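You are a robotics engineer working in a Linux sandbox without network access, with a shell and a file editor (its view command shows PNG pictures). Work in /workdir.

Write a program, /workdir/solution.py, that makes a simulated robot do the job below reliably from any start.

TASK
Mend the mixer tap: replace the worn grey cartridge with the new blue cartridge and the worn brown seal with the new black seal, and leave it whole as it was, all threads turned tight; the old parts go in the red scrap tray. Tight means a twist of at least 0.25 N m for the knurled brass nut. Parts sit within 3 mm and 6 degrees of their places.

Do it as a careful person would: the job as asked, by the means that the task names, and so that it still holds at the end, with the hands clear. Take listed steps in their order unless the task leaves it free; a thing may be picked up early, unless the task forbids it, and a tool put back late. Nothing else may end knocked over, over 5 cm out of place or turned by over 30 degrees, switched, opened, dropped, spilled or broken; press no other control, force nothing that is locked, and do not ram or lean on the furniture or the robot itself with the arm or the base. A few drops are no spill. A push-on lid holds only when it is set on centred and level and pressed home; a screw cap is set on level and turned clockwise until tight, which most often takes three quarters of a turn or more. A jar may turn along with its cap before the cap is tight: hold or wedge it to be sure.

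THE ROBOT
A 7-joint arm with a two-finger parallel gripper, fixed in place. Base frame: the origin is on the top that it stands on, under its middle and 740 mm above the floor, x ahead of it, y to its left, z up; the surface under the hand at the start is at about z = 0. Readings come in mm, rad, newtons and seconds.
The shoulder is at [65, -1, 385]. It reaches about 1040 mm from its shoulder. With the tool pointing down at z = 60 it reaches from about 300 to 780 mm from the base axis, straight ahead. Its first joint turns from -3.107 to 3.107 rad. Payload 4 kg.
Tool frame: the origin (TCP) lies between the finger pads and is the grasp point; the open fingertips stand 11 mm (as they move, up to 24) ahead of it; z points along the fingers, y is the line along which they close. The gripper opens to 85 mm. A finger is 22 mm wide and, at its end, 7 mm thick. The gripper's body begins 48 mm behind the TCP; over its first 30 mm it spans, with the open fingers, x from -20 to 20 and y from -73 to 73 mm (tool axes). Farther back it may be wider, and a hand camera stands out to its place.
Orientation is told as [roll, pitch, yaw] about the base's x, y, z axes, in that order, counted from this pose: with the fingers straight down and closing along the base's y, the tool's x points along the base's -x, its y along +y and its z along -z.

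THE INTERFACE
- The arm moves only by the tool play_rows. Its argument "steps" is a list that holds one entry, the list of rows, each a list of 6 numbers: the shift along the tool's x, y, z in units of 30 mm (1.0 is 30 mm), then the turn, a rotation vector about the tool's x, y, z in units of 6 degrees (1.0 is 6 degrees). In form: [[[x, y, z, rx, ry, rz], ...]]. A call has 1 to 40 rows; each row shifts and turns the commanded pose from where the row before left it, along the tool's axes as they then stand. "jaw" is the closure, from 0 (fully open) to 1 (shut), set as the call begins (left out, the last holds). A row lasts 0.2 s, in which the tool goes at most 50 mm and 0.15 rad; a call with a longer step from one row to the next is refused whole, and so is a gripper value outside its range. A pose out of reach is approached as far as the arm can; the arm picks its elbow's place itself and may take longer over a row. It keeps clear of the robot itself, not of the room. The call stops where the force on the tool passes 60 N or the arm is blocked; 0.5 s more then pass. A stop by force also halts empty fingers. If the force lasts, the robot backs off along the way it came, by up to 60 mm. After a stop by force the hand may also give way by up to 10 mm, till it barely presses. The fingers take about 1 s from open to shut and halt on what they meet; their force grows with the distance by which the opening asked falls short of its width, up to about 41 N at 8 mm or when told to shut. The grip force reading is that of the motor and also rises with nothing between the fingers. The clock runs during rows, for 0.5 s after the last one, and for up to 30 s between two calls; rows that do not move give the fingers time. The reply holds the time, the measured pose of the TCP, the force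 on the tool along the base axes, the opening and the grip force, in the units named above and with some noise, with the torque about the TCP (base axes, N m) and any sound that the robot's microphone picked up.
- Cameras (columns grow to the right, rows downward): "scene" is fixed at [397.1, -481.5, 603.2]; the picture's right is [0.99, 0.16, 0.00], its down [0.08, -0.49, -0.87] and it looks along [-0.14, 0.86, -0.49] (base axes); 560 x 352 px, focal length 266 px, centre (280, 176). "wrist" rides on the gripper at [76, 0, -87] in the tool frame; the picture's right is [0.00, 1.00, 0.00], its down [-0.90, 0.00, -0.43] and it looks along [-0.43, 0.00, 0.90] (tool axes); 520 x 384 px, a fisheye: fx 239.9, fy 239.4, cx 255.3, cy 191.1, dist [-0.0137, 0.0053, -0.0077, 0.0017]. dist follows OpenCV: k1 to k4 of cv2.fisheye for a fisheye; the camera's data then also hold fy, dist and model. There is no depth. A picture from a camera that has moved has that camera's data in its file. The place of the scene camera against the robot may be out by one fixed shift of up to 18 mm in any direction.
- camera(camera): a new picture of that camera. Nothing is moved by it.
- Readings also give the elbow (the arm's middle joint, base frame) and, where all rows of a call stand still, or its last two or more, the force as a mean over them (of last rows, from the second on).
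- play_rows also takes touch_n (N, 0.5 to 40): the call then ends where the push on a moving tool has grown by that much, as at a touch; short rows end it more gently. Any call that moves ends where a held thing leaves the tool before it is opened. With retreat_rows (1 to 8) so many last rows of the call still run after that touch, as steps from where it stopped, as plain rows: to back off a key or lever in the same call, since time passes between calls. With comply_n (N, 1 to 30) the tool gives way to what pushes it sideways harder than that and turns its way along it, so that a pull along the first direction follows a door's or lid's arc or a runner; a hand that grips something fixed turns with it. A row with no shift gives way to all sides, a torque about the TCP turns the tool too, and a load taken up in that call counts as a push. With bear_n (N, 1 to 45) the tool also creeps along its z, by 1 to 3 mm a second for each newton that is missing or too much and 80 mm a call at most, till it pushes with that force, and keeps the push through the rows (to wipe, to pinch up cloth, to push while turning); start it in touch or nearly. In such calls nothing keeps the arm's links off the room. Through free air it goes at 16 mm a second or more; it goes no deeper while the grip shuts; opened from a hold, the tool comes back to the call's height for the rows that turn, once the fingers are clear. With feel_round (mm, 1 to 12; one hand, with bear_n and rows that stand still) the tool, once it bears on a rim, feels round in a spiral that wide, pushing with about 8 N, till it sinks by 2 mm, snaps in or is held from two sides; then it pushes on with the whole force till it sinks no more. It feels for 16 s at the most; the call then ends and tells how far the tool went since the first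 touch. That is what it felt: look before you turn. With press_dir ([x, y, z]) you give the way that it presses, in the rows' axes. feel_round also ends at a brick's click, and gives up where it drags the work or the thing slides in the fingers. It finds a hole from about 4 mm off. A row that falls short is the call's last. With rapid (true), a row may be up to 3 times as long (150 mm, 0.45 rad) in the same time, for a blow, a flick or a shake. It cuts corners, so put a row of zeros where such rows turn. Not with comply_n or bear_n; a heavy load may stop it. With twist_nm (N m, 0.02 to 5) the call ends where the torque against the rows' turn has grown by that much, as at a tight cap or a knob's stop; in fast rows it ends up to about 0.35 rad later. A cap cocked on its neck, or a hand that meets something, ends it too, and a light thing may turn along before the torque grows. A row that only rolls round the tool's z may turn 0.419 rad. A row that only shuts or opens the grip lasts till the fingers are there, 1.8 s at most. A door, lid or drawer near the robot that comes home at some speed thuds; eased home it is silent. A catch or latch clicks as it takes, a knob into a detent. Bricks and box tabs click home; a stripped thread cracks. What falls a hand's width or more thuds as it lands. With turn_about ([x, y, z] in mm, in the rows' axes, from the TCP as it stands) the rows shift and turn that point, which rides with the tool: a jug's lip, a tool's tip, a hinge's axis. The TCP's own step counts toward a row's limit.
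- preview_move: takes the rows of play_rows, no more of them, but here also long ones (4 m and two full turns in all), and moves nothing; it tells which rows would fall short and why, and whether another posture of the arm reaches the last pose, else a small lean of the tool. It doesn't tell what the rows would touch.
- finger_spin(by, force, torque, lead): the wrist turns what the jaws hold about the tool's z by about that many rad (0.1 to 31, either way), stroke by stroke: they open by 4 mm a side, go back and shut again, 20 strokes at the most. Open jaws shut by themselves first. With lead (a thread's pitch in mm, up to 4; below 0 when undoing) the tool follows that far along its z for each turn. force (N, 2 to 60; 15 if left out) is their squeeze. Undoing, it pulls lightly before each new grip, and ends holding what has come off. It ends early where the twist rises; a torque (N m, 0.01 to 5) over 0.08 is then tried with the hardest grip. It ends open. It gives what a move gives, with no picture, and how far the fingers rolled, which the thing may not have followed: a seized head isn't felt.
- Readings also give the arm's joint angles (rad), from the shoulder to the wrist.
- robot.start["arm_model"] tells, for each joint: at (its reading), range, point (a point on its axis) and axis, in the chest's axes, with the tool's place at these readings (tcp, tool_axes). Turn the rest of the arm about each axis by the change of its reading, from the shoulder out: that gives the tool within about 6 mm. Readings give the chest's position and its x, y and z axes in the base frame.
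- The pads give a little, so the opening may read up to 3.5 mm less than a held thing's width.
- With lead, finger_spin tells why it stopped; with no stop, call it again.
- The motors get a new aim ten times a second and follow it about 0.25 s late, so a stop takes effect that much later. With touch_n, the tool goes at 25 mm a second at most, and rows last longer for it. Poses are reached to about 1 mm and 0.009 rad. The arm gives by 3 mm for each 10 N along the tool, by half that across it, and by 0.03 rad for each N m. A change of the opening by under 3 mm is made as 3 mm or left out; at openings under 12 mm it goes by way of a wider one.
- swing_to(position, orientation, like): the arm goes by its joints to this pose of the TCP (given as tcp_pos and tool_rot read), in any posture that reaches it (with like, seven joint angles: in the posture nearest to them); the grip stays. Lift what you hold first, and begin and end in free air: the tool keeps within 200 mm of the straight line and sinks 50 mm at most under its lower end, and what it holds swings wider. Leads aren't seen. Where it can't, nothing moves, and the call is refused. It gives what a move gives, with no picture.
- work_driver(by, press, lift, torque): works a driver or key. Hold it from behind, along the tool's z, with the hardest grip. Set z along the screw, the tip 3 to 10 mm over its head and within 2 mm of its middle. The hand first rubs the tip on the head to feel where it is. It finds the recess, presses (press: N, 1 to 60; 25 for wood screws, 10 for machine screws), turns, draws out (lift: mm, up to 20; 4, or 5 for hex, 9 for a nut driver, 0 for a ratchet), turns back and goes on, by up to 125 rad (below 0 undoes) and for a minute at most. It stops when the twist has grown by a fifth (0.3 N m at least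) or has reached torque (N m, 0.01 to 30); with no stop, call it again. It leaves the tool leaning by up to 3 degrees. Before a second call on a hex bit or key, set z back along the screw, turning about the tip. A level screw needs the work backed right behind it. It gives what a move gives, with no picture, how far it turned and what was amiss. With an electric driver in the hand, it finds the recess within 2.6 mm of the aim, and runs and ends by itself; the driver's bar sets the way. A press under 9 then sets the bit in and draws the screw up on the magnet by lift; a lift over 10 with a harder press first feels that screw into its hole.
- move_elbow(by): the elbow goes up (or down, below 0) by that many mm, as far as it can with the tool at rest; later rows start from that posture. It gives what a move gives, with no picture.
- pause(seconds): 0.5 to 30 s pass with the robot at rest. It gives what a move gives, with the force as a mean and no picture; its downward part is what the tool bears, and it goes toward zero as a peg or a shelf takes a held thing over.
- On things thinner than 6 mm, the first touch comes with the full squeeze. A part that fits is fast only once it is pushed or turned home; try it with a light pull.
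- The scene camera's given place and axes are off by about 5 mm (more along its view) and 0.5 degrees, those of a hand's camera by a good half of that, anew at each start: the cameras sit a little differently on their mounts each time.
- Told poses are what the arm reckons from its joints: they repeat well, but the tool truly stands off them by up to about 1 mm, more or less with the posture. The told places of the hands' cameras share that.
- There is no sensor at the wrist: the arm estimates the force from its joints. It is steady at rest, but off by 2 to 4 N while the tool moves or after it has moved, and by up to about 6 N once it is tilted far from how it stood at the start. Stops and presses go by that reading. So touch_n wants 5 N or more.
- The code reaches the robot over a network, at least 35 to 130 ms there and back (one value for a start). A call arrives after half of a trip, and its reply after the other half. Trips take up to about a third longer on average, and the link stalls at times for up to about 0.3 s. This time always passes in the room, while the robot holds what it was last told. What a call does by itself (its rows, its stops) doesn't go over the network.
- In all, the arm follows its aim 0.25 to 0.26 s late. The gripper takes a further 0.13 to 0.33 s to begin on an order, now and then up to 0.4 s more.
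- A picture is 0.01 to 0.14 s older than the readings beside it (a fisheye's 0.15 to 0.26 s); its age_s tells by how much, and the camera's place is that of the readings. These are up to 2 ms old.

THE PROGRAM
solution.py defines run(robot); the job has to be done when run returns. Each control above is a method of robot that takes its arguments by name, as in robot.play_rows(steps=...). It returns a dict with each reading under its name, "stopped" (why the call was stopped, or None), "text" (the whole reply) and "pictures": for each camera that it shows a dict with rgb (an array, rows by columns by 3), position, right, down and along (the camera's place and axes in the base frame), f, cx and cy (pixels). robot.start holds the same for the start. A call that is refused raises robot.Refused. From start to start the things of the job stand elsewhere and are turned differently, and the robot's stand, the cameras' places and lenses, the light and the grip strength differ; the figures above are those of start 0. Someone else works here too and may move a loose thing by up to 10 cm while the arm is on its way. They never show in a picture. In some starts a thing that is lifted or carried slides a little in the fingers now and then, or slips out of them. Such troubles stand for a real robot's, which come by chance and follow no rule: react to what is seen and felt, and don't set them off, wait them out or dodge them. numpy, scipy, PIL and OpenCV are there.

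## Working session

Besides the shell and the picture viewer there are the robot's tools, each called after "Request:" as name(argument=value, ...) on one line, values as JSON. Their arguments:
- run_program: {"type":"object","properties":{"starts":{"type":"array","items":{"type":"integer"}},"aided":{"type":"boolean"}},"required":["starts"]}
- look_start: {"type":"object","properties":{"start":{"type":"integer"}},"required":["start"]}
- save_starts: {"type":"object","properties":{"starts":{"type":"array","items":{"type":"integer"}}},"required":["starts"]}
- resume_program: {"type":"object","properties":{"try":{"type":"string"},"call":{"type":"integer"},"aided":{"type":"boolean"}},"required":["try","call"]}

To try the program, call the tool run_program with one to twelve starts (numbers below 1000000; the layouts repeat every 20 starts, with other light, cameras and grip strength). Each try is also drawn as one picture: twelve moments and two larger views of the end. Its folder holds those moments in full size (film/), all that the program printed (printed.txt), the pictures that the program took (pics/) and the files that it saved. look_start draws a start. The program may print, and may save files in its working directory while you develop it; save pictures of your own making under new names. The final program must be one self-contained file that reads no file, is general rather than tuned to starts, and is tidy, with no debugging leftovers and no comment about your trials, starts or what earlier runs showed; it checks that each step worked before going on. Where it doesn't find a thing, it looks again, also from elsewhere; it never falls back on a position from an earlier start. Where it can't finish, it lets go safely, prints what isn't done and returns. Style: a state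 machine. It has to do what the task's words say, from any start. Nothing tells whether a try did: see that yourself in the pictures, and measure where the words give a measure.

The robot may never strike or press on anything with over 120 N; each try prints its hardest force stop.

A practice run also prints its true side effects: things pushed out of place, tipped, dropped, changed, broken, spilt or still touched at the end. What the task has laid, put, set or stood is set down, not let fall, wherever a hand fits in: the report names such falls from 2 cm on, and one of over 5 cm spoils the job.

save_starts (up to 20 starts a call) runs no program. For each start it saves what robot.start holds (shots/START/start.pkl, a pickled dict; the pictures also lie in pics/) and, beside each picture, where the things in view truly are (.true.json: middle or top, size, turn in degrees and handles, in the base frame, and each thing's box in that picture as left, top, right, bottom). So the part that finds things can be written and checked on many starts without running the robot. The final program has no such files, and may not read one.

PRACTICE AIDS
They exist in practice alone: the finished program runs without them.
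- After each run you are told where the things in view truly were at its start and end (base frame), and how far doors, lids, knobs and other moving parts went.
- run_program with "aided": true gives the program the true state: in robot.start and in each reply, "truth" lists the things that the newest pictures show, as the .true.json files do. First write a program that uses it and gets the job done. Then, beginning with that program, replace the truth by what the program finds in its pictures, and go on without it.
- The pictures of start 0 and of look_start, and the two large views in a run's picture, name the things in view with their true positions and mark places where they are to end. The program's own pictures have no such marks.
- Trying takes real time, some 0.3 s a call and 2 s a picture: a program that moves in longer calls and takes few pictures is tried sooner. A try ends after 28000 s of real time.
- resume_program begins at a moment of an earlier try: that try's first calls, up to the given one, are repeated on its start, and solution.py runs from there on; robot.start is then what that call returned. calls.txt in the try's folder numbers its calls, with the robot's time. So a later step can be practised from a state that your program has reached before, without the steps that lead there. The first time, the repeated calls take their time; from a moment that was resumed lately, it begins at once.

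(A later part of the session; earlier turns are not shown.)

```bash
cd /workdir/dev; cat p_repair.py
```

```text
# ---------------------------------------------------------------- the workplace

SURE = 0.2      # a likeness at which a search ends at once
LIKELY = 0.12   # the least at which a thing counts as found
FAINT = 0.08    # the least at which a thing counts as being where it was
LOOSE = 46.0    # a height that clears a part which someone has moved


class Bench:
    """What is known of the workplace, and the moves and looks that rest on it."""

    def __init__(self, arm):
        self.arm = arm
        self.mount, self.white = np.zeros(6), white_of(arm.reply["pictures"]["wrist"])
        self.tap, self.parts = make_tap(), make_parts()
        self.scrap_tray, self.spares_tray = make_tray("scrap tray", "red"), make_tray("spares tray", "grey")
        self.clutter = None
        self.yaw = 0.0              # the hand's yaw for work on the tap: the camera over the spout
        self.load = np.zeros((0, 3))    # the points of what the hand holds, in the tool's frame

    def known(self, things, but=None):
        return [thing for thing in things if thing.pose is not None and thing is not but]

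    def chart(self, but=None, margin=0.0):
        things = [self.tap, self.scrap_tray, self.spares_tray, *self.parts]
        return self.clutter.including(self.known(things, but), margin)

    def floor_at(self, part, point):
        """The height of the level top (table, plate, tray or other part) that the part would lie on."""
        for other in self.known(self.parts[:3], part):
            if not self.on_tap(other) and apart(other.pose[:3, 3], point) < other.width / 2:
                return apply(other.pose, other.shape.hull)[:, 2].max()
        for thing in self.known([self.tap, self.scrap_tray, self.spares_tray]):
            corner, height = (PLATE, PLATE[2]) if thing is self.tap else (TRAY, TRAY_FLOOR)
            if (np.abs(apply(np.linalg.inv(thing.pose), point)) < corner)[:2].all():
                return height
        return 0.0

    def near_tap(self, part):
        return min(apart(part.last_seen, apply(self.tap.pose, spot)) for spot in [0 * Z, *SPOUT]) < 45

    def on_tap(self, part):
        return (part.pose is not None and part.pose[2, 3] > 45
                and apart(part.pose[:3, 3], self.tap.pose[:3, 3]) < 25)

    def in_scrap_tray(self, part):
        points = apply(relative(self.scrap_tray.pose, part.pose), part.shape.hull)
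        return (np.abs(points[:, :2]) < TRAY[:2]).all() and points[:, 2].min() < TRAY_FLOOR + 5

    def seat_of(self, part):
        return shifted(self.tap.pose, part.seat * Z)

    def over_tap(self, height, swing=0.0):
        return frame(self.tap.pose[:3, 3] + height * Z, attitude(self.yaw + swing))

    def as_in_tap(self, part):
        """The part with only those of its edges that the tap leaves to be seen."""
        shape, cartridge = part.shape.screened(self.tap.shape, -part.seat), self.parts[-2]
        if part.shape is not cartridge.shape:
            shape = shape.screened(cartridge.shape, cartridge.seat - part.seat)
        return replace(part, shape=shape)

    # ------------------------------------------------------------ moving

    def way_to(self, goal):
        """The poses to the goal over all that is in the way; a held part is kept low."""
        arm = self.arm
        margin, step = (16, 18) if arm.holding else (20, 35)
        poses = [arm.aim, *arm.line(arm.aim, goal, step)]
        if self.clutter is None:
            return [leaned_into_reach(pose) for pose in poses[1:]]
        points = np.vstack([hand_points(round(arm.opening)), self.load[:len(self.load) * arm.holding]])
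        chart = self.chart(margin=margin)
        if apart(goal[:3, 3], arm.aim[:3, 3]) > 20:
            chart.heights = np.maximum(chart.heights, LOOSE - margin)
        needed = np.array([pose[2, 3] + margin - chart.clearance(apply(pose, points)) for pose in poses])
        heights = np.maximum(maximum_filter1d(needed, 3), [pose[2, 3] for pose in poses])
        if arm.holding:
            heights[1:-1] = np.maximum(maximum_filter1d(needed, 3), min(arm.aim[2, 3], goal[2, 3]))[1:-1]
        heights = np.minimum(np.maximum.accumulate(heights), np.maximum.accumulate(heights[::-1])[::-1])
        corners = [leaned_into_reach(shifted(pose, (height - pose[2, 3]) * Z))
                   for pose, height in zip(poses, heights)]
        return [pose for start, end in zip([arm.aim, *corners], [*corners, goal])
                if not np.allclose(start, end, atol=0.02)
                for pose in arm.line(start, end, 1.3 * step, 0.148)]

    def travel(self, goal):
        """Go to the goal; where the arm gets stuck on the way, go on high up, by the joints."""
        arm = self.arm
        if not arm.holding and arm.height > 200 and arm.askew > 0.6:
            arm.raise_elbow()
        for _ in range(2):
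            if arm.follow(self.way_to(goal)) or offset(arm.tool, goal) < 10:
                return
            arm.rise()
            if arm.height > HIGH - 50:
                arm.swing(raised(goal))
        raise Stuck("the hand does not get to where it is needed")

    def lookout(self, spot, height, backs=(0,), not_along=np.zeros(3)):
        """Free poses over the spot, all at one yaw, each so far back that the camera comes nearer."""
        chart, best = self.chart(margin=12), (math.inf, None)
        from_tap = np.linalg.inv(self.tap.pose)
        patch = apply(from_tap, spot * [1, 1, 0]) + grid([-15, 0, 15], [-15, 0, 15], [10])
        for swing in np.arange(-4, 4) * math.pi / 4:
            rotation, poses = attitude(self.yaw + swing), []
            cost = 30 * abs(swing) + 200 * abs(rotation[:, 0] @ not_along)
            for back in backs:
                pose = leaned_into_reach(frame([*spot[:2], height] - back * rotation[:, 0], rotation))
                lift = max(0.0, 12 - chart.clearance(apply(pose, hand_points(WIDE_OPEN))))
                pose = leaned_into_reach(shifted(pose, lift * Z))
                seen = self.tap.shape.in_sight(patch, apply(from_tap @ pose, CAMERA)).mean()
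                cost += lift + 300 * angle_between(pose[:3, 2], -Z) - 100 * seen - 1000 * in_reach(pose)
                poses.append(pose)
            best = min(best, (cost, poses), key=first)
        return best[1]

    # ------------------------------------------------------------ looking

    def look(self, tool=None):
        """A view from that pose, or from where the hand is, without the fingers."""
        if tool is not None:
            self.travel(tool)
        view = View(self.arm.picture(), self.mount, self.white)
        return view.without(clouds(self.arm.tool, finger_boxes(self.arm.opening)))

    def look_past_load(self, spot, yaw):
        """A view of a spot on the table while the hand holds a part."""
        rotation = attitude(yaw)
        tool = frame([*spot[:2], LOOSE + self.load[:, 2].max() + 6] - 45 * rotation[:, 0], rotation)
        points = np.vstack([self.load, hand_points(round(self.arm.opening))])
        lift = max(0.0, 16 - self.chart(margin=10).clearance(apply(leaned_into_reach(tool), points)))
        with suppress(Stuck):
            self.travel(leaned_into_reach(shifted(tool, lift * Z)))
        return self.look().without([apply(self.arm.tool, self.load)])

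    def is_bare(self, view, tool):
        """Whether the view shows only table or tray where the tool is to put its load down."""
        points = apply(tool, np.vstack([self.load, hand_points(round(self.arm.opening + PLAY))]))
        pixels = view.project(np.unique(np.round(points[points[:, 2] < 40] / 3) * [3, 3, 0], axis=0))
        return sample(view.open - view.mask("green", "red"), pixels).mean() < 0.06

    def looks(self, tools):
        """The views from those of the poses that the hand gets to."""
        views = []
        for tool in tools:
            with suppress(Stuck):
                views.append(self.look(tool))
        return views

    def others(self, part, alike_only=True):
        """The clouds of points of the tap and of the other things that could be taken for the part."""
        hull = self.tap.shape.hull[self.tap.shape.hull[:, 2] > PLATE[2] + 1]
        found = [apply(self.tap.pose, hull[(hull[:, 1] < -26) == spout]) for spout in (True, False)]
        for thing in self.known([self.tap, self.scrap_tray, self.spares_tray, *self.parts], part):
            alike = set(part.colours) & set(thing.colours) or (part.flat and thing.flat)
            if alike_only and not alike:
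                continue
            if thing is self.tap:
                found += clouds(thing.pose, walls(PLATE, 1) + [(head - 4, head + 4) for head in SCREWS])
            elif thing in self.parts:
                found.append(apply(thing.pose, thing.shape.hull))
            else:
                found += clouds(thing.pose, walls(TRAY))
        return found

    def follow(self, thing, view):
        """Find the thing again where it was or near there; the result tells how far it has moved."""
        steps, reach, least = ([0], 20, SURE) if thing in self.parts else ([-70, 0, 70], 40, LIKELY)
        pose = refine(thing, [view], thing.pose, SLIDING)
        score = likeness(thing, [view], pose)
        if score < 0.25:
            floor = apply(pose, thing.shape.hull)[:, 2].min()
            spots = thing.place * [1, 1, 0] + grid(steps, steps, [floor])
            _, other = candidates(thing, view, spots, reach, [pose[2, :3]])[0]
            other = refine(thing, [view], other, SLIDING)
            if likeness(thing, [view], other) > max(1.4 * score, least):
                pose = other
            elif score < least:
                return 0.0
        moved, thing.pose = apart(pose[:3, 3], thing.pose[:3, 3]), pose
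        return moved

    def examine(self, part, spot):
        """The certainty and pose of the part near a spot on the table, and the views of it.

        Unless it is plainly seen to stand on its foot or its top, it is looked at from two sides.
        """
        score, pose, views, side = 0.0, None, [], np.zeros(3)
        for backs in ((85, -10), (40, -40)):
            tools = self.lookout(spot, min(2 * part.radius, 70) + 55, backs, side)
            for view in self.looks(tools):
                for thing in self.known([self.scrap_tray, self.spares_tray, *self.parts], part):
                    near = apart(thing.place, spot) < thing.radius + 55
                    if near and not views and not self.on_tap(thing):
                        self.follow(thing, view)
                views.append(view.without(self.others(part)))
            spot = np.array([*spot[:2], self.floor_at(part, spot)])
            score, pose = identify(part, views, [spot], 25, part.ups() + part.leans(), self.floor_at)
            if score < FAINT or self.clutter.at(apply(pose, part.middle)) > 30:
                return 0.0, None, views
            if score > 1.4 * SURE and abs(pose[2, 2]) > 0.999:
                break
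            spot, side = apply(pose, part.middle), tools[0][:3, 0]
        return score, pose, views

    def examine_tap(self, part):
        """The same for a part that may be caught on the tap, at any height, or sit on the spout."""
        views = self.looks(self.lookout(self.tap.pose[:3, 3], 190, (90, -10)))
        spots = [self.tap.pose[:3, 3] + z * Z for z in spread(part.seat, STEM_TOP, 12)]
        score, pose = identify(self.as_in_tap(part), views, spots, 8, [Z, turn(0.4 * X) @ Z])
        caught = (score * self.on_tap(replace(part, pose=pose)), pose, views)
        score, pose = identify(part, views, apply(self.tap.pose, SPOUT), 10, [Z, -Z])
        score *= (apply(pose, part.middle)[2] > 55) * (0.45 if "grey" in part.colours else 1.0)
        return max(caught, (score, pose, views), key=first)

    def glimpses(self, part, view):
        """The spots on the table at which the part seems to lie, in a wide view."""
        def possible(spot):
            return (self.clutter.at(spot) < 40 and apart(spot, view.eye) < 400
                    and 150 < apart(spot, SHOULDER) < 900)

        white = self.known([self.tap, self.spares_tray]) if "grey" in part.colours else []
        ground = self.clutter.including(white)
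        spots = [spot for spot in likely_spots(part, view, ground) if possible(spot)][:10]
        for thing in white:
            spots += filter(possible, apply(thing.pose, grid([-54, -18, 18, 54], [-38, 0, 38], [0])))
        spots = [spot + self.floor_at(part, spot) * Z for spot in spots]
        found = [(score, pose) for score, pose in candidates(part, view, spots, 22, part.ups())
                 if score > 0.04 and possible(apply(pose, part.middle))]
        return [apply(pose, part.middle) for _, pose in distinct(part, found, 3, 30)]

    def sightings(self, part, last_seen):
        """The glimpses of the part from one place after another."""
        places = [(0, -150), (250, -100), (-250, -100), (120, 30), (-120, 30), (450, -100), (-450, -100)]
        places = [apply(self.tap.pose, [x, y, 0]) for x, y in places]
        places.sort(key=lambda place: apart(place, last_seen - 100 * self.tap.pose[:3, 1]))
        tried = []
        for place in [last_seen, *places]:
            out = (place - SHOULDER) * [1, 1, 0]
            place = SHOULDER + unit(out) * np.clip(np.linalg.norm(out), 300, 680)
            for view in self.looks(self.lookout(place, 240)):
                for spot in self.glimpses(part, view.without(self.others(part))):
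                    if all(apart(spot, other) > 15 for other in tried):
                        tried.append(spot)
                        yield spot

    def findings(self, part):
        """The results of looking for the part at one spot after another, first where it was."""
        if self.near_tap(part):
            yield self.examine_tap(part)
        if part.pose is not None and not self.on_tap(part):
            yield self.examine(part, part.place)
        for spot in self.sightings(part, part.last_seen):
            yield self.examine(part, spot)

    def search(self, part, missed):
        """Find the part, doubting the places where a grip has missed it; the result is its views."""
        best = (0.0, None, [])
        for score, pose, views in self.findings(part):
            if score > LIKELY:
                place = apply(pose, part.middle)
                score *= 0.75 ** sum(apart(place, other) < 15 for other in missed)
                if part.pose is not None and apart(place, part.place) < 6:
                    score *= SURE / LIKELY
                best = max(best, (score, pose, views), key=first)
                if score > SURE:
                    break
        if best[1] is None:
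            raise Failed(f"the {part.name} is not to be found")
        _, part.pose, views = best
        return views


# ---------------------------------------------------------------- the job

ASIDE, SCRAP, FITTED = "set aside", "in the scrap tray", "fitted"
THREAD = 6.0            # the nut's travel on its thread
PITCH = 1.5
TIGHT = 0.35            # N m, with a margin over the 0.25 asked for
< truncated lines 283-469 >
...      done = part in self.placed and (self.seated if self.goal == FITTED else bench.in_scrap_tray(part))
        if done:
            print(f"The {part.name} is {self.goal}.")
            self.steps.pop(0)
            return self.begin_step
        self.count_try()
        return self.press if self.only_to_fasten and part is not self.nut else self.take

    def plan_set_down(self, held, grip, position, taken=()):
        """The tool's poses at which the held part can be let go on the table or in the scrap tray."""
        part, bench = self.part, self.bench
        if self.goal == SCRAP:
            spots = apply(bench.scrap_tray.pose, grid(spread(-40, 40, 10), spread(-24, 24, 12), [0]))
            floor, margins = TRAY_FLOOR, (12, 5, 0)
        else:
            spots = apply(bench.tap.pose, grid(spread(-320, 320, 20), spread(-300, -40, 20), [0]))
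            spots = [spot for spot in spots if 330 < apart(spot, SHOULDER) < 660]
            floor, margins = 0.0, (24, 10) if self.seated else (45, 24, 10)

        def cost_of(spot):
            x, y, _ = apply(np.linalg.inv(bench.tap.pose), spot)
            past_spout = self.seated and abs(x) < -0.7 * y
            return (apart(spot, position) + 250 * past_spout
                    + sum(10 * max(0, 70 - apart(spot, other)) for other in taken))

        spots = [(cost_of(spot), spot) for spot in spots]
        for margin in margins:
            chart = bench.chart(part, margin)
            free = [(cost, spot) for cost, spot in spots if chart.at(spot) <= floor]
            yield from set_downs(part, held, grip, free, floor, chart)

    def choose_grip(self):
        part, bench = self.part, self.bench
        yaw = self.yaws.get(part, bench.yaw) if not (part.symmetry or bench.on_tap(part)) else bench.yaw
        if part.symmetry and tilt_of(part.pose) < 0.5:
            folds = math.tau / part.symmetry
            yaw += wrap(folds * heading(relative(bench.tap.pose, part.pose)[:3, 0])) / folds
        for grip in grips(part, yaw, self.goal != SCRAP, bench.chart(part)):
            if any(offset(grip.tool, tool) < 2.8 and abs(grip.tool[:3, 1] @ tool[:3, 1]) > 0.9
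                   for tool in self.in_vain):
                continue
            plans = self.plan_set_down(relative(grip.tool, part.pose), grip, part.place)
            if self.seated or next(plans, None) is not None:
                return grip
        return None

    def depth_of(self, held):
        """How far the hand has to draw back till its fingertips are clear of the part."""
        return fingertips(0) - apply(held, self.part.shape.hull)[:, 2].min() + 12

    def take(self):
        """Grip the part, after a last look from close by."""
        part, arm, bench = self.part, self.arm, self.bench
        grip = self.choose_grip()
        if grip is None or (len(self.missed) >= 3 and not bench.on_tap(part)):
            return self.drag
        held = relative(grip.tool, part.pose)
        back = -max(self.depth_of(held), 40) * grip.tool[:3, 2]
        self.in_vain.append(grip.tool)
        arm.jaws(grip.opening)
        bench.travel(shifted(grip.tool, back))
        if angle_between(back, Z) < SQUARE:
            arm.raise_elbow()
        arm.settle(shifted(grip.tool, back))
        if not bench.on_tap(part):
            view = bench.look().without(bench.others(part))
            if likeness(part, [view], refine(part, [view], part.pose, SLIDING)) < FAINT and not self.missed:
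                self.missed.append(part.place)
                return self.locate
            pose = refine(part, [*self.views, view, view], part.pose, SLIDING)
            grip.tool = shifted(grip.tool, apply(pose, grip.point) - apply(part.pose, grip.point))
            part.pose = pose
        arm.move(grip.tool, 5, touch_n=12)
        if offset(arm.tool, grip.tool) < 3:
            arm.settle(grip.tool)
            held = relative(arm.tool, part.pose)
            arm.jaws(part.width - SQUASH if part.soft and not bench.on_tap(part) else 0, True)
            if (10 if part.soft else grip.width - 4) < arm.opening < grip.width + 2.5:
                self.grip, self.held = grip, shifted(held, -apply(held, grip.point) * Y)
                bench.load = apply(self.held, part.shape.hull)
                self.placed.discard(part)
                self.missed, self.in_vain = [], []
                if part is self.nut and bench.on_tap(part):
                    return self.tighten if self.only_to_fasten else self.unscrew
                return self.lift
            arm.jaws(grip.opening)
        arm.move(shifted(grip.tool, back))
        self.missed.append(part.place)
        return self.locate

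    def drag(self):
        """The fingers do not get round the part: draw it into the open under their tips."""
        part, arm, bench = self.part, self.arm, self.bench
        tool, shift = next(drags(part, bench.yaw, bench.chart(part)), (None, None))
        if tool is None or bench.on_tap(part):
            raise Failed(f"there is no room to grip the {part.name}")
        arm.jaws(0)
        bench.travel(shifted(tool, 15 * Z))
        arm.settle(arm.aim)
        arm.move(tool, 2, touch_n=7)
        arm.bear(6)
        arm.shift(shift, 3, bear_n=6)
        arm.aim, self.missed, self.in_vain = arm.tool, [], []
        arm.shift(20 * Z, 8)
        part.pose = shifted(part.pose, shift / 2)
        return self.locate

    def regrip(self, tool):
        """Open, swing round to that pose and grip the nut again."""
        if self.arm.holding:
            self.arm.jaws(self.part.width + PLAY)
        self.arm.roll(even_steps(twist_of(tool) - twist_of(self.arm.aim), 0.41))
        self.arm.settle(tool)
        self.arm.jaws(0, True)

    def unscrew(self):
        """Undo the nut by half turns, till it follows a light pull."""
        arm, bench = self.arm, self.bench
        low, _ = self.stroke_ends()
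        self.tight = False
        height, lowest = arm.aim[2, 3], self.part.seat + self.held[2, 3]
        needed = round(2 * (lowest + THREAD - height) / PITCH) + 1 if height < lowest + THREAD - 2 else 0
        for stroke in range(needed + 6):
            if stroke >= needed:
                if arm.shift(9 * Z, 3, touch_n=14):
                    arm.roll(even_steps(twist_of(bench.over_tap(height)) - twist_of(arm.aim), 0.3), 3)
                    return self.lift
                arm.move(shifted(arm.aim, (height - arm.aim[2, 3]) * Z))
            self.regrip(bench.over_tap(height, low))
            rise = np.clip(lowest + THREAD - height, 0, PITCH / 2)
            arm.roll(even_steps(math.pi, 0.3), rise)
            height += rise
        raise Failed("the nut does not come off")

    def lift(self):
        """Draw the part off the tap, or off the table, and choose where it goes."""
        part, arm, bench = self.part, self.arm, self.bench
        to_tap = (self.goal == FITTED and self.grip.width == part.width
                  and angle_between(self.held[:3, 2], -Z) < SQUARE and abs(self.held[0, 3]) < 5)
        if to_tap:
            self.as_gripped = fit_in_hand(part, bench.look(), arm.tool, self.held, arm.opening)
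        on_tap, part.pose = bench.on_tap(part), None
        if on_tap:
            drawn = arm.shift(22 * Z, 4)
            if drawn and part.soft and self.seated:
                self.grip_deeper()
            if not (drawn and arm.shift(max(0, self.entry() - (arm.aim @ self.held)[2, 3]) * Z, 8)):
                return self.release
        return self.fit if to_tap else self.set_down

    def grip_deeper(self):
        """A seal that is off its seat goes oval and would spring from the fingertips."""
        arm = self.arm
        arm.jaws(self.part.width + 9)
        arm.settle(shifted(arm.aim, -12 * Z))
        arm.jaws(self.part.width - 2 * SQUASH, True)
        self.held = shifted(self.held, -9 * Z)

    def entry(self):
        """The height at which the part's foot is clear of the tap."""
        return 7 + (self.bench.tap.shape.height if self.part in self.cartridges else STEM_TOP)

    def set_down(self):
        """Put the part on a free spot of the table, or in the scrap tray, till it touches."""
        arm, bench = self.arm, self.bench
        position, taken = arm.aim[:3, 3], []
        for _ in range(5):
            plans = islice(self.plan_set_down(self.held, self.grip, position, taken), 40)
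            tool = next((tool for tool in plans if angle_between(tool[:3, 2], -Z) < 0.3
                         or arm.can_follow(arm.line(arm.aim, tool, 200, 0.3))), None)
            if tool is None:
                raise Failed(f"there is no room to set the {self.part.name} down")
            spot = apply(tool @ self.held, self.part.middle)
            view = bench.look_past_load(spot, yaw_and_lean(tool)[0])
            if self.goal == SCRAP and bench.follow(bench.scrap_tray, view) > 4:
                continue
            if bench.is_bare(view.without(bench.others(self.part, False)), tool):
                break
            taken.append(spot)
        bench.travel(shifted(tool, 12 * Z))
        arm.move(shifted(tool, -12 * Z), 2, touch_n=7)
        arm.ease_off()
        if self.goal == SCRAP:
            self.placed.add(self.part)
        return self.release

    def release(self):
        arm = self.arm
        self.part.pose, self.yaws[self.part] = arm.tool @ self.held, yaw_and_lean(arm.aim)[0]
        arm.jaws(self.grip.width + PLAY)
        arm.shift(-self.depth_of(self.held) * arm.aim[:3, 2], 12)
        return self.locate

    def recover(self):
        """The part has slipped out: let it come to rest and look for it from there."""
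        arm = self.arm
        print(f"The {self.part.name} has slipped out of the fingers.")
        self.part.pose, self.part.lost_at = None, arm.tool[:3, 3]
        self.placed.discard(self.part)
        arm.jaws(self.grip.width + PLAY)
        arm.shift(50 * Z)
        arm.reply = arm.robot.pause(seconds=2)
        return self.locate

    # ------------------------------------------------------------ putting together

    def tool_for(self, height):
        """The tool's pose that holds the part over its seat, with its foot at that height."""
        part, bench = self.part, self.bench
        seat = shifted(bench.tap.pose, height * Z)
        held = turned(self.held, turn(turn_onto(self.held[:3, 2], -Z)), apply(self.held, part.waist * Z))
        off = wrap(bench.yaw - yaw_and_lean(seat @ np.linalg.inv(held))[0])
        swings = np.arange(-2, 3) * part.symmetry if part.symmetry else [off]
        tools = [seat @ frame(rotation=turn(swing * Z)) @ np.linalg.inv(held) for swing in swings]
        tool = min(tools, key=lambda tool: (not in_reach(tool), abs(wrap(yaw_and_lean(tool)[0] - bench.yaw))))
        return frame(tool[:3, 3], attitude(yaw_and_lean(tool)[0]))

    def fit(self):
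        """Bring the part over the tap, see that it has not slid, and press it home."""
        part, arm, bench = self.part, self.arm, self.bench
        bench.travel(self.tool_for(self.entry()))
        (before, clear), (now, score) = self.as_gripped, fit_in_hand(
            part, bench.look(), arm.tool, self.held, arm.opening)
        if (abs(now[0] - before[0]) > 1.8 or score < 0.35 * clear) and self.slides < 2:
            self.slides += 1
            return self.set_down
        if part in self.cartridges:
            self.held = self.held @ frame(rotation=turn((now[2] + before[2]) / 2 * Z))
        arm.settle(self.tool_for(self.entry()), 0.45)
        home = self.tool_for(part.seat + THREAD * (part is self.nut))[2, 3]
        threaded = home + (NECK_TOP - 3 - part.seat if part.flat else 5)
        for width in (2, 3, 4):
            arm.shift((home - 3 - arm.aim[2, 3]) * Z, 3, touch_n=10)
            if arm.height > home + 1.5:
                arm.bear(PUSH / 2, feel_round=width)
            if arm.height > home + 1.5 and part.symmetry:
                arm.bear(12, np.repeat([0.03, -0.03, 0.03], [4, 8, 4]))
            if arm.height < threaded:
                arm.ease_off()
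                return self.tighten if part is self.nut else self.press
        arm.move(self.tool_for(self.entry()), 5)
        return self.set_down

    def tighten(self):
        """Screw the nut down by half turns; once it resists, a slow turn has to meet the twist again."""
        arm, bench = self.arm, self.bench
        _, high = self.stroke_ends()
        lowest = self.part.seat + self.held[2, 3]
        height = lowest + THREAD * (not self.only_to_fasten)
        for _ in range(16):
            self.regrip(bench.over_tap(height, high))
            sink = min(PITCH / 2, height - lowest)
            arm.roll(even_steps(-math.pi, 0.3), -sink - 0.5, twist_nm=1.1 * TIGHT)
            height -= sink
            if arm.stopped:
                self.regrip(bench.over_tap(height, high))
                arm.roll(even_steps(-0.6, 0.04), twist_nm=TIGHT)
                self.tight = "torque" in arm.stopped
                if self.tight:
                    break
        return self.press

    def press(self):
        """Press the part home with the fingertips, which also feel whether it is at its height."""
        part, arm, bench = self.part, self.arm, self.bench
        opening = 0 if part.symmetry else 25
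        home = part.top + fingertips(opening)
        part.pose, self.pressed = bench.seat_of(part), True
        arm.jaws(part.width + PLAY)
        arm.aim = arm.tool
        arm.move(bench.over_tap(max(home + 8, STEM_TOP + 20)), 12)
        arm.jaws(opening)
        arm.settle(arm.aim)
        arm.move(bench.over_tap(home - 6), 3, touch_n=10)
        for force in (PUSH, 1.5 * PUSH):
            arm.bear(force, [0] * 8)
            if arm.height < home + 0.8:
                break
        if -3.5 < arm.height - home < 1.8:
            self.placed.add(part)
        arm.ease_off()
        arm.shift(1.5 * Z)
        arm.jaws(WIDE_OPEN)
        arm.aim = arm.tool
        arm.move(bench.over_tap(170), 12)
        return self.locate

    # ------------------------------------------------------------ the end

    def let_go(self):
        """Lower what is still held till it touches, and open the fingers."""
        arm = self.arm
        if arm.holding:
            arm.holding = False
            arm.shift(-arm.aim[2, 3] * Z, 5, touch_n=8)
            arm.ease_off()
            arm.jaws(self.grip.width + PLAY)
            arm.shift(-self.depth_of(self.held) * arm.aim[:3, 2], 12)
        return self.withdraw

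    def withdraw(self):
        self.arm.rise()
        return self.report

    def report(self):
        left = [f"{part.name} {goal}" for part, goal in dict.fromkeys(self.steps)
                if goal != SCRAP or part not in self.placed or part is self.part]
        if not self.tight:
            left.append("nut shown to be tight")
        print(f"Not done: {'; '.join(left)}." if left else "The tap is mended.")


def run(robot):
    Repair(robot).run()
```

```bash
cd /workdir/dev; sed -n 280,472p p_repair.py
```

```text
THREAD = 6.0            # the nut's travel on its thread
PITCH = 1.5
TIGHT = 0.35            # N m, with a margin over the 0.25 asked for
SQUASH = 11.0           # by how much a seal is squeezed; it still passes the stem then
PUSH = 30.0             # N, to press a part home
TRIES = 15              # grips for one step


class Repair:
    """The state machine. Each state is a method that does its work and returns the next state."""

    def __init__(self, robot):
        self.arm = Arm(robot)
        self.bench = Bench(self.arm)
        handle, shroud, nut, ring, old_seal, old_cartridge, new_cartridge, new_seal = self.bench.parts
        self.nut, self.cartridges = nut, (old_cartridge, new_cartridge)
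        scrapping = [(old_seal, SCRAP), (old_cartridge, SCRAP)]
        self.steps = ([(part, ASIDE) for part in (handle, shroud, nut, ring)] + scrapping
                      + [(part, FITTED) for part in (new_cartridge, new_seal, ring, nut, shroud, handle)]
                      + scrapping)
        self.placed = set()         # the parts that were set down, or pressed home, where they belong
        self.yaws = {}              # the hand's yaw as it set each part down
        self.tries = self.slides = 0
        self.missed = []            # the places where a grip has not found the part
        self.in_vain = []           # and the tool's poses at those grips
        self.views = []
        self.seated = self.pressed = self.tight = False
        self.grip = self.held = self.as_gripped = None

    @property
    def part(self):
        return self.steps[0][0]

    @property
    def goal(self):
        return self.steps[0][1]

    @property
    def only_to_fasten(self):
        return self.goal == FITTED and self.seated and not self.pressed

    def run(self):
        state = self.find_tap
        while state:
            try:
                state = state()
            except Slipped:
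                state = self.recover
            except Stuck:
                state = self.try_again
            except Exception as reason:
                print(f"Stopped: {reason}.")
                state = self.report if state in (self.let_go, self.withdraw) else self.let_go

    # ------------------------------------------------------------ getting ready

    def find_tap(self):
        """Look round for the red tray, and for the tap near it."""
        arm, bench = self.arm, self.bench
        tap, tray = bench.tap, bench.scrap_tray
        arm.rise()
        bearing, twist = heading(wrist_of(arm.aim)), np.clip(arm.reply["joint angles"][6], -2.4, 2.4)

        def over(point, yaw=None):
            yaw = heading(point - SHOULDER) - math.pi + twist if yaw is None else yaw
            return leaned_into_reach(frame([*point[:2], HIGH], attitude(yaw)))

        def is_tap(pose):
            bench.yaw = heading(pose[:3, 0]) + math.pi / 2
            bench.yaw += math.pi * (abs(twist_of(over(pose[:3, 3], bench.yaw))) > 2.6)
            view = bench.look(over(apply(pose, -60 * Y), bench.yaw))
            score, pose = candidates(tap, view, [apply(pose, tap.middle * [1, 1, 0])], 35)[0]
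            tap.pose, self.views = refine(tap, [view], pose, SLIDING), [view]
            return score > 0.15 and find_dots(view, apply(bench.seat_of(self.part), DOTS), 10)[1] > 0.04

        swings = np.clip(bearing + np.array([0, -0.7, -1.4, -2.1, -1.0, 0.0, 0.7, 1.4, 2.1]), -2, 2)
        for place in [arm.aim[:3, 3], *(SHOULDER + 500 * level(swing) for swing in swings)]:
            view = bench.look(over(place))
            for _, pose in candidates(tray, view, likely_spots(tray, view)[:3], 40)[:1]:
                view = bench.look(over(pose[:3, 3]))
                score, tray.pose = candidates(tray, view, [pose[:3, 3]], 70)[0]
                if score < LIKELY:
                    continue
                spots = tray.pose[:3, 3] + grid(spread(-300, 300, 60), spread(-300, 300, 60), [0])
                patches = view.project(spots[:, None] + grid([-20, 0, 20], [-20, 0, 20], [0]))
                spots = [spot for spot, grey in zip(spots, sample(view.mask("grey"), patches).mean(1))
                         if grey > 0.3 and apart(spot, tray.place) < 300]
                if any(is_tap(pose) for _, pose in distinct(tap, candidates(tap, view, spots, 35), 3, 60)):
                    return self.measure_tap
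        raise Failed("the tap is not to be found")

    def stroke_ends(self):
        """The swings from the working yaw between which the wrist can make half a turn."""
        twist = twist_of(self.bench.over_tap(100))
        low = np.clip(twist - math.pi * (twist > 0), -2.6, 2.6 - math.pi) - twist
        return low, low + math.pi

    def measure_tap(self):
        """Look at the tap from several sides, to learn its place and that of the camera."""
        arm, bench = self.arm, self.bench
        near, far = sorted(self.stroke_ends(), key=abs)
        views = []
        for height, share in ((260, 0), (260, 0.5), (260, 1), (165, 1), (165, 0.5), (165, 0)):
            bench.travel(bench.over_tap(height, near + share * (far - near)))
            arm.raise_elbow()
            views.append(bench.look())
        bench.mount, bench.tap.pose, miss = calibrate(views, bench.tap, DOTS + self.part.seat * Z)
        if miss > 0.5:
            self.tries += 1
            if self.tries > 2:
                raise Failed("the views of the tap do not agree")
            return self.find_tap
        bench.yaw += wrap(2 * (heading(bench.tap.pose[:3, 0]) + math.pi / 2 - bench.yaw)) / 2
        self.views[0].remount(bench.mount)
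        self.views += views
        return self.survey

    def survey(self):
        """Note the spares, the trays and the free parts of the table."""
        bench = self.bench
        *fitted, cartridge, seal = bench.parts
        for part in fitted:
            part.pose = bench.seat_of(part)
        cartridge.lost_at = seal.lost_at = apply(bench.tap.pose, -150 * Y)
        bench.follow(bench.scrap_tray, self.views[1])

        def spot_best(thing, spots_in, reach):
            views = self.views[:4]
            poses = [refine(thing, views, pose, SLIDING) for view in views
                     for _, pose in distinct(thing, candidates(thing, view, spots_in(view), reach), 2, 30)]
            found = [(likeness(thing, views, pose), pose) for pose in poses]
            score, pose = max(found, key=first, default=(0.0, None))
            thing.pose = pose if score > 0.06 else None

        spot_best(cartridge, lambda view: likely_spots(cartridge, view)[:8] + TRAY_FLOOR * Z, 30)
        if cartridge.pose is not None:
            spot_best(bench.spares_tray, lambda view: [cartridge.place * [1, 1, 0]], 55)
        if bench.spares_tray.pose is not None:
            halves = apply(bench.spares_tray.pose, grid([-35, 35], [0], [TRAY_FLOOR]))
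            spot_best(seal, lambda view: halves, 35)
        bench.clutter = Chart(bench.tap.place)
        things = bench.known([bench.tap, bench.scrap_tray, bench.spares_tray, *bench.parts])
        bench.clutter.mark_clutter(self.views, things, bench.tap.pose[:3, 1])
        return self.begin_step

    # ------------------------------------------------------------ one step

    def begin_step(self):
        if not self.steps:
            return self.withdraw
        self.tries = self.slides = 0
        self.missed, self.in_vain, self.pressed = [], [], False
        return self.locate

    def count_try(self):
        self.tries += 1
        if self.tries > TRIES:
            raise Failed(f"the {self.part.name} does not get {self.goal}")

    def try_again(self):
        """The hand has not got to where it was needed."""
        self.count_try()
        if self.bench.clutter is None:
            return self.find_tap
        return self.set_down if self.arm.holding else self.locate

    def is_seated(self):
        """Look whether the part sits in its place in the tap."""
        part, bench = self.part, self.bench
        bench.travel(bench.over_tap(170))
        self.arm.raise_elbow()
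        self.views, shown = [bench.look()], bench.as_in_tap(part)
        pose = refine(shown, self.views, bench.seat_of(part), (0.3, 0.3, 2, 0, 0, 0.1))
        return likeness(shown, self.views, pose) > (SURE if part.shape.shiny else FAINT)

    def locate(self):
        """Find the part, and judge from where it is whether the step is done."""
        part, bench = self.part, self.bench
        self.arm.jaws(WIDE_OPEN)
        felt_wrong = self.pressed and part not in self.placed
        self.seated = bench.near_tap(part) and not felt_wrong and self.is_seated()
        if not self.seated:
            self.views = bench.search(part, self.missed)
            self.seated = offset(part.pose, bench.seat_of(part)) < 3 and tilt_of(part.pose) < 0.12
        if self.seated:
            part.pose = bench.seat_of(part)
        if self.goal == ASIDE:
            done = part.place[2] < 33 and abs(part.pose[2, 2]) > 0.7
        else:
            done = part in self.placed and (self.seated if self.goal == FITTED else bench.in_scrap_tray(part))
        if done:
            print(f"The {part.name} is {self.goal}.")
            self.steps.pop(0)
```

```bash
cd /workdir/dev; cat wrap.py; cat p_things.py; ls /workdir/runs/041_start315; sed -n 295,330p /workdir/runs/041_start315/calls.txt | cut -c1-260
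```

```text
# ======== development wrapper
import builtins, traceback, pickle, time, sys
_log = open('log.txt', 'w')
def print(*a): builtins.print(*a, file=_log, flush=True)
np.set_printoptions(precision=1, suppress=True, linewidth=200)
G = dict(n=0, pic=0, truth={})
class Proxy:
    def __init__(s, r): s.r = r; s.start = r.start; s.Refused = r.Refused
    def __getattr__(s, name):
        def call(**kw):
            G['n'] += 1
            rep = getattr(s.r, name)(**kw)
            for t in rep.get('truth') or []: G['truth'][t['name']] = t
            so = [l for l in rep['text'].split('\n') if l.startswith('stops so')]
            if so and so != G.get('so'): G['so'] = so; builtins.print('STOP at call', G['n'], name, so); print('FORCESTOP', rep['text'].replace('\n', '; '))
            if name == 'camera':
                R = G['job']; a = R.arm; d = dict(rep['pictures']['wrist']); d.update(tcp=a.reply['tcp_pos'], rot=a.reply['tool_rot'], width=a.opening, truth=rep.get('truth'), mount=R.bench.mount, white=R.bench.white, tap=R.bench.tap.pose)
                pickle.dump(d, open(f'p{G["n"]}.pkl', 'wb')); G['pic'] = G['n']
                for t in rep.get('truth') or []:
                    if R.steps and R.bench.clutter is not None and t['name'] == TN.get(R.part.name, R.part.name): print('    T', apply(np.linalg.inv(R.bench.tap.pose), t['centre']), 'tilt', t['tilt'], 'yaw', t['yaw'], t['foot_top_z'])
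            elif name == 'preview_move': print('      preview', repr(rep.get('would fall short'))[:150])
            else:
                extra = [l for l in rep['text'].split('\n') if not l.startswith(('clock', 'tcp_pos', 'tool_rot', 'ft_', 'width', 'finger_force', 'elbow', 'chest', 'mean force', 'joint', 'stops so'))]
                opts = {k: (round(v, 2) if isinstance(v, float) else v) for k, v in kw.items() if k not in ('steps', 'like', 'position', 'orientation')}
                T = G['job'].bench.tap.pose; p = np.array(rep['tcp_pos']); p = p if T is None else apply(np.linalg.inv(T), p)
                print(f'    .{G["n"]} {name[:5]}', len(kw['steps'][0]) if 'steps' in kw else '', opts or '', 't', rep['clock'], p, f"L{math.degrees(math.hypot(*rep['tool_rot'][:2])):.1f}", 'F', rep['ft_force'], 'Tz', rep['ft_torque'][2], 'w', rep['width'], 'q', np.array(rep['joint angles'])[[2, 5, 6]], ' | '.join(x[:70] for x in extra))
            return rep
        return call
def short(x):
    T = G['job'].bench.tap.pose
    if isinstance(x, np.ndarray) and x.shape == (4, 4):
        y = x if T is None else relative(T, x)
        return f'<{y[:3, 3]} tilt {math.degrees(tilt_of(y)):.0f} yaw {math.degrees(heading(y[:3, 0])):.0f}>'
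    if isinstance(x, (tuple, list)): return '(' + ' '.join(short(y) for y in x if not isinstance(y, (View, list))) + ')'
    if isinstance(x, (float, np.floating)): return f'{x:.2f}'
    if isinstance(x, Thing): return x.name
    if isinstance(x, Grip): return f'Grip{short(x.tool)} w{x.width}+{x.play} up{x.up}'
    if isinstance(x, np.ndarray): return str(x.round(2).tolist())
    return '' if isinstance(x, (View, Bench, Repair)) else str(x)
def spy(owner, name, args=slice(0, 0)):
    f = owner[name] if isinstance(owner, dict) else getattr(owner, name)
    def g(*a, **k):
        t0 = time.process_time(); r = f(*a, **k); print(f'  {name}{short(a[args])} -> {short(r)} p{G["pic"]} {time.process_time() - t0:.1f}s'); return r
    owner.__setitem__(name, g) if isinstance(owner, dict) else setattr(owner, name, g)
for n in ('examine', 'examine_tap', 'follow'): spy(Bench, n, slice(1, 2))
_bare = Bench.is_bare
def _is_bare(s, view, tool):
    points = apply(tool, np.vstack([s.load, hand_points(round(s.arm.opening + PLAY))])); pixels = view.project(np.unique(np.round(points[points[:, 2] < 40] / 3) * [3, 3, 0], axis=0))
    r = _bare(s, view, tool); print(f"  is_bare {r} {sample(view.open - view.mask('green', 'red'), pixels).mean():.2f} open {sample(view.open, pixels).mean():.2f} p{G['pic']}"); return r
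Bench.is_bare = _is_bare
for n in ('is_seated', 'choose_grip'): spy(Repair, n)
for n in ('fit_in_hand', 'calibrate'): spy(globals(), n)
_lk = likeness
def likeness(thing, views, pose):
    r = _lk(thing, views, pose); who = sys._getframe(1).f_code.co_name
    if who in ('is_seated', 'take'): print(f'   L[{who}] {thing.name} {r:.2f} {short(pose)}')
    return r
TN = {'handle': 'mixer handle', 'shroud': 'chrome shroud', 'nut': 'knurled brass nut', 'worn seal': 'worn brown seal', 'worn cartridge': 'worn grey cartridge', 'new cartridge': 'new blue cartridge', 'new seal': 'new black seal'}
def state_spy(name):
    f = getattr(Repair, name)
    def g(s):
        print(f'{name.upper()} [{s.part.name if s.steps else ""}] call {G["n"]} t {s.arm.reply["clock"]}')
        if name == 'begin_step': pickle.dump({k: v for k, v in dict(aim=s.arm.aim, mount=s.bench.mount, white=s.bench.white, yaw=s.bench.yaw, poses=[t.pose for t in (s.bench.tap, s.bench.scrap_tray, s.bench.spares_tray, *s.bench.parts)], left=len(s.steps), call=G['n'], placed=[p.name for p in s.placed]).items()}, open(f'state{len(s.steps)}.pkl', 'wb'))
        if 'HOOK' in globals():
            r = HOOK(s, name)
            if r: return r
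        try: r = f(s)
        except (Failed, Slipped): raise
        except Exception: print(traceback.format_exc()); raise
        if name == 'survey':
            print('  survey', *[f'{t.name} {short(t.pose)}' for t in (s.bench.scrap_tray, s.bench.spares_tray, *s.bench.parts[-2:])]); np.save('clutter.npy', s.bench.clutter.heights.astype(np.uint16))
        if name == 'locate' and s.steps and s.part.pose is not None and r == s.take and (t := G['truth'].get(TN.get(s.part.name, s.part.name))):
            print('  truth - mine', np.array(t['centre']) - s.part.place, 'tilt', t['tilt'], 'yaw', t['yaw'], round(math.degrees(heading(s.part.pose[:3, 0]))))
        return r
    setattr(Repair, name, g)
for n in STATES: state_spy(n)
def run(robot):
    G['job'] = Repair(Proxy(robot))
    try: G['job'].run()
    except Exception: print(traceback.format_exc()); builtins.print('crash', traceback.format_exc()[-300:]); raise
    builtins.print('left', len(G['job'].steps))


# ---------------------------------------------------------------- the things of the job

@dataclass(eq=False)
class Thing:
    name: str
    shape: Shape
    colours: tuple
    symmetry: float = 0.0     # the least turn about its axis after which it is the same; 0 if round
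    seat: float = 0.0         # the height of its foot in the tap
    top: float = 0.0          # and that of its top
    waist: float = 0.0        # the height over its foot at which it is gripped
    width: float = 0.0        # its diameter there
    spare_hold: tuple = None  # another place to grip it, as in holds
    pose: np.ndarray = None
    lost_at: np.ndarray = None  # where to begin the search for it while its pose is not known

    @cached_property
    def middle(self):
        return (self.shape.hull.min(0) + self.shape.hull.max(0)) / 2

    @cached_property
    def radius(self):
        return np.abs(self.shape.hull - self.middle).max()

    @property
    def flat(self):
        """It is a ring, the same either way up."""
        return self.shape.height < 10

    @property
    def soft(self):
        return self.name.endswith("seal")

    @property
    def levered(self):
        return self.symmetry > math.pi

    @property
    def place(self):
        return apply(self.pose, self.middle)

    @property
    def last_seen(self):
        return self.lost_at if self.pose is None else self.pose[:3, 3]

    def holds(self):
        """Where it can be gripped: cost, point, closing direction (None: any across it) and width."""
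        yield 0.0, self.waist * Z, None, self.width
        if not self.flat:
            yield 0.4, (self.waist + (4 if self.pose[2, 2] > -0.7 else -6)) * Z, None, self.width
            upper_rim = self.pose[2, :3] * [18, 18, 0] * self.levered
            yield 0.0 if self.levered else 3.0, self.middle[2] * Z + upper_rim, Z, self.shape.height
        if self.spare_hold:
            yield 2.0, *self.spare_hold

    def ups(self):
        """The directions in its frame that can point up when it rests: upright, on its side, over."""
        if self.levered:
            return [Z, *(level(-roll) for roll in np.linspace(-0.14, math.pi + 0.14, 5)), -Z]
        return [Z, Y] if self.flat else [Z, Y, -Z]

    def leeway(self, up):
        """How far off that direction may be from pointing up for it to come to rest so."""
        if abs(up[2]) > 0.7:
            return 0.75 if self.shape.height < self.width else 0.4
        return 0.2 if self.levered else 0.35

    def leans(self):
        """The directions that can point up when it leans on something."""
        tilts = [0.7] if self.flat else [-0.4, 0.4, -2.7, 2.7] if self.levered else [0.5, 1.15, 2.0, 2.65]
        return [turn(-tilt * X) @ Z for tilt in tilts]

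    def rests(self, ups):
        """Its poses on a level top with these directions up, and with its middle over the origin."""
        step = 8 / self.radius
        for up in ups:
            rotation = turn(math.pi * Y if up[2] < -0.999 else turn_onto(up, Z))
            span = self.symmetry if abs(up[2]) > 0.999 else math.tau
            for angle in np.arange(0, span or step, step):
                pose = turn(angle * Z) @ rotation
                yield frame([*-(pose @ self.middle)[:2], -(self.shape.hull @ up).min()], pose)


PLATE = np.array([69.55, 59.68, 6.0])                            # the corner of the tap's plate
SCREWS = grid([-56, 56], [-46, 46], [6])                         # their heads, on the plate
DOTS = np.array([[-3.45, -8.64, 25.8], [3.45, -8.64, 25.8]])     # red and blue, on the handle
SPOUT = grid([0], [-45, -60, -75, -90], [58])                    # where a part can sit on it
NECK_TOP, STEM_TOP = 107.0, 125.0                                # of the cartridge in the tap
TRAY = np.array([75.0, 55.0, 16.0])
TRAY_FLOOR = 4.0


def make_tap():
    boxes = [(PLATE * [-1, -1, 0], PLATE), ((-13, -102, 42), (13, -24, 62))]
    body = Shape([(15.3, 25, 6, 68), (15.3, 19, 68, 83)], boxes, shiny=True, step=4)
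    return Thing("tap", body, ("grey",), math.tau)


def walls(corner, width=4):
    """The four boxes that make the border of a top with that corner."""
    x, y, z = corner
    return [((-x, -y, 0), (x, width - y, z)), ((-x, y - width, 0), (x, y, z)),
            ((-x, -y, 0), (width - x, y, z)), ((x - width, -y, 0), (x, y, z))]


def make_tray(name, colour):
    boxes = [(TRAY * [-1, -1, 0], (*TRAY[:2], TRAY_FLOOR)), *walls(TRAY)]
    return Thing(name, Shape(boxes=boxes, step=5), (colour,), math.pi)


def make_parts():
    """The parts in the order in which they come off, then the two new ones."""
    handle = Shape([(0, 20.8, 0, 21), (0, 19, 21, 25)], [((-9.65, -81.3, 19.5), (9.65, -19, 25))],
                   rims=[(20.8, 0), (20, 23.35)], shiny=True)
    shroud = Shape([(23.5, 25.55, 0, 32), (12.1, 23.3, 32, 36), (12.1, 20, 36, 38)],
                   rims=[(25.55, 0), (23.5, 0), (24.3, 33), (12.1, 38), (12.1, 35.5)], shiny=True)
    nut = Shape([(19.15, 22.5, 0, 32), (11.65, 22, 29, 32)],
                rims=[(22.5, 0), (19.15, 0), (22, 32), (11.65, 32), (11.65, 29)], shiny=True)
    ring = Shape([(11.45, 17.4, 0, 7)], shiny=True)
    seal = Shape([(11.35, 16.4, 0, 5.5)])
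    cartridge = Shape([(0, 15, 0, 30), (0, 10.8, 30, 54)],
                      [((-4.5, -4.5, 54), (4.5, 4.5, 72)), ((-18, -3, 21), (18, 3, 30))])
    lever, body = (22 * Z - 38 * Y, X, 19.3), (10 * Z, None, 30)
    worn = ("grey", "brown", "black")
    return [Thing("handle", handle, ("grey", "black"), math.tau, 106.5, 131.5, 11.5, 42, lever),
            Thing("shroud", shroud, ("grey", "black"), 0, 68, 106, 16, 51),
            Thing("nut", nut, ("brass",), 0, 69, 101, 16, 45),
            Thing("pressure ring", ring, ("grey",), 0, 91, 98, 3.5, 35),
            Thing("worn seal", seal, ("brown",), 0, 83, 91, 4, 33),
            Thing("worn cartridge", cartridge, worn, math.pi, 53, STEM_TOP, 43, 22, body),
            Thing("new cartridge", cartridge, ("blue",), math.pi, 53, STEM_TOP, 43, 22, body),
            Thing("new seal", seal, ("black",), 0, 83, 91, 4, 33)]
calls.txt
film
film.png
pics
printed.txt
solution.py
295 447.1 s play_rows
296 447.2 s camera
297 449.7 s play_rows
298 451.5 s play_rows
299 455.4 s swing_to
300 456.2 s play_rows
301 456.3 s camera
302 458.9 s play_rows
303 461.4 s play_rows
304 462.2 s play_rows
305 462.3 s camera
306 466.9 s play_rows
307 467.7 s play_rows
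308 467.7 s camera
309 471.1 s play_rows
310 485.4 s play_rows
311 486.9 s play_rows
312 488.3 s play_rows
313 489.7 s play_rows
314 492.9 s play_rows
315 495.1 s play_rows
316 496.4 s play_rows
317 497.1 s play_rows
318 498.9 s play_rows
319 500.5 s play_rows
320 501.3 s play_rows
321 503.4 s move_elbow
322 504.1 s play_rows
323 504.2 s camera
324 505.1 s play_rows
325 507.6 s play_rows
326 508.4 s play_rows
327 508.5 s camera
328 509.7 s play_rows
329 510.5 s play_rows
330 510.6 s camera
```

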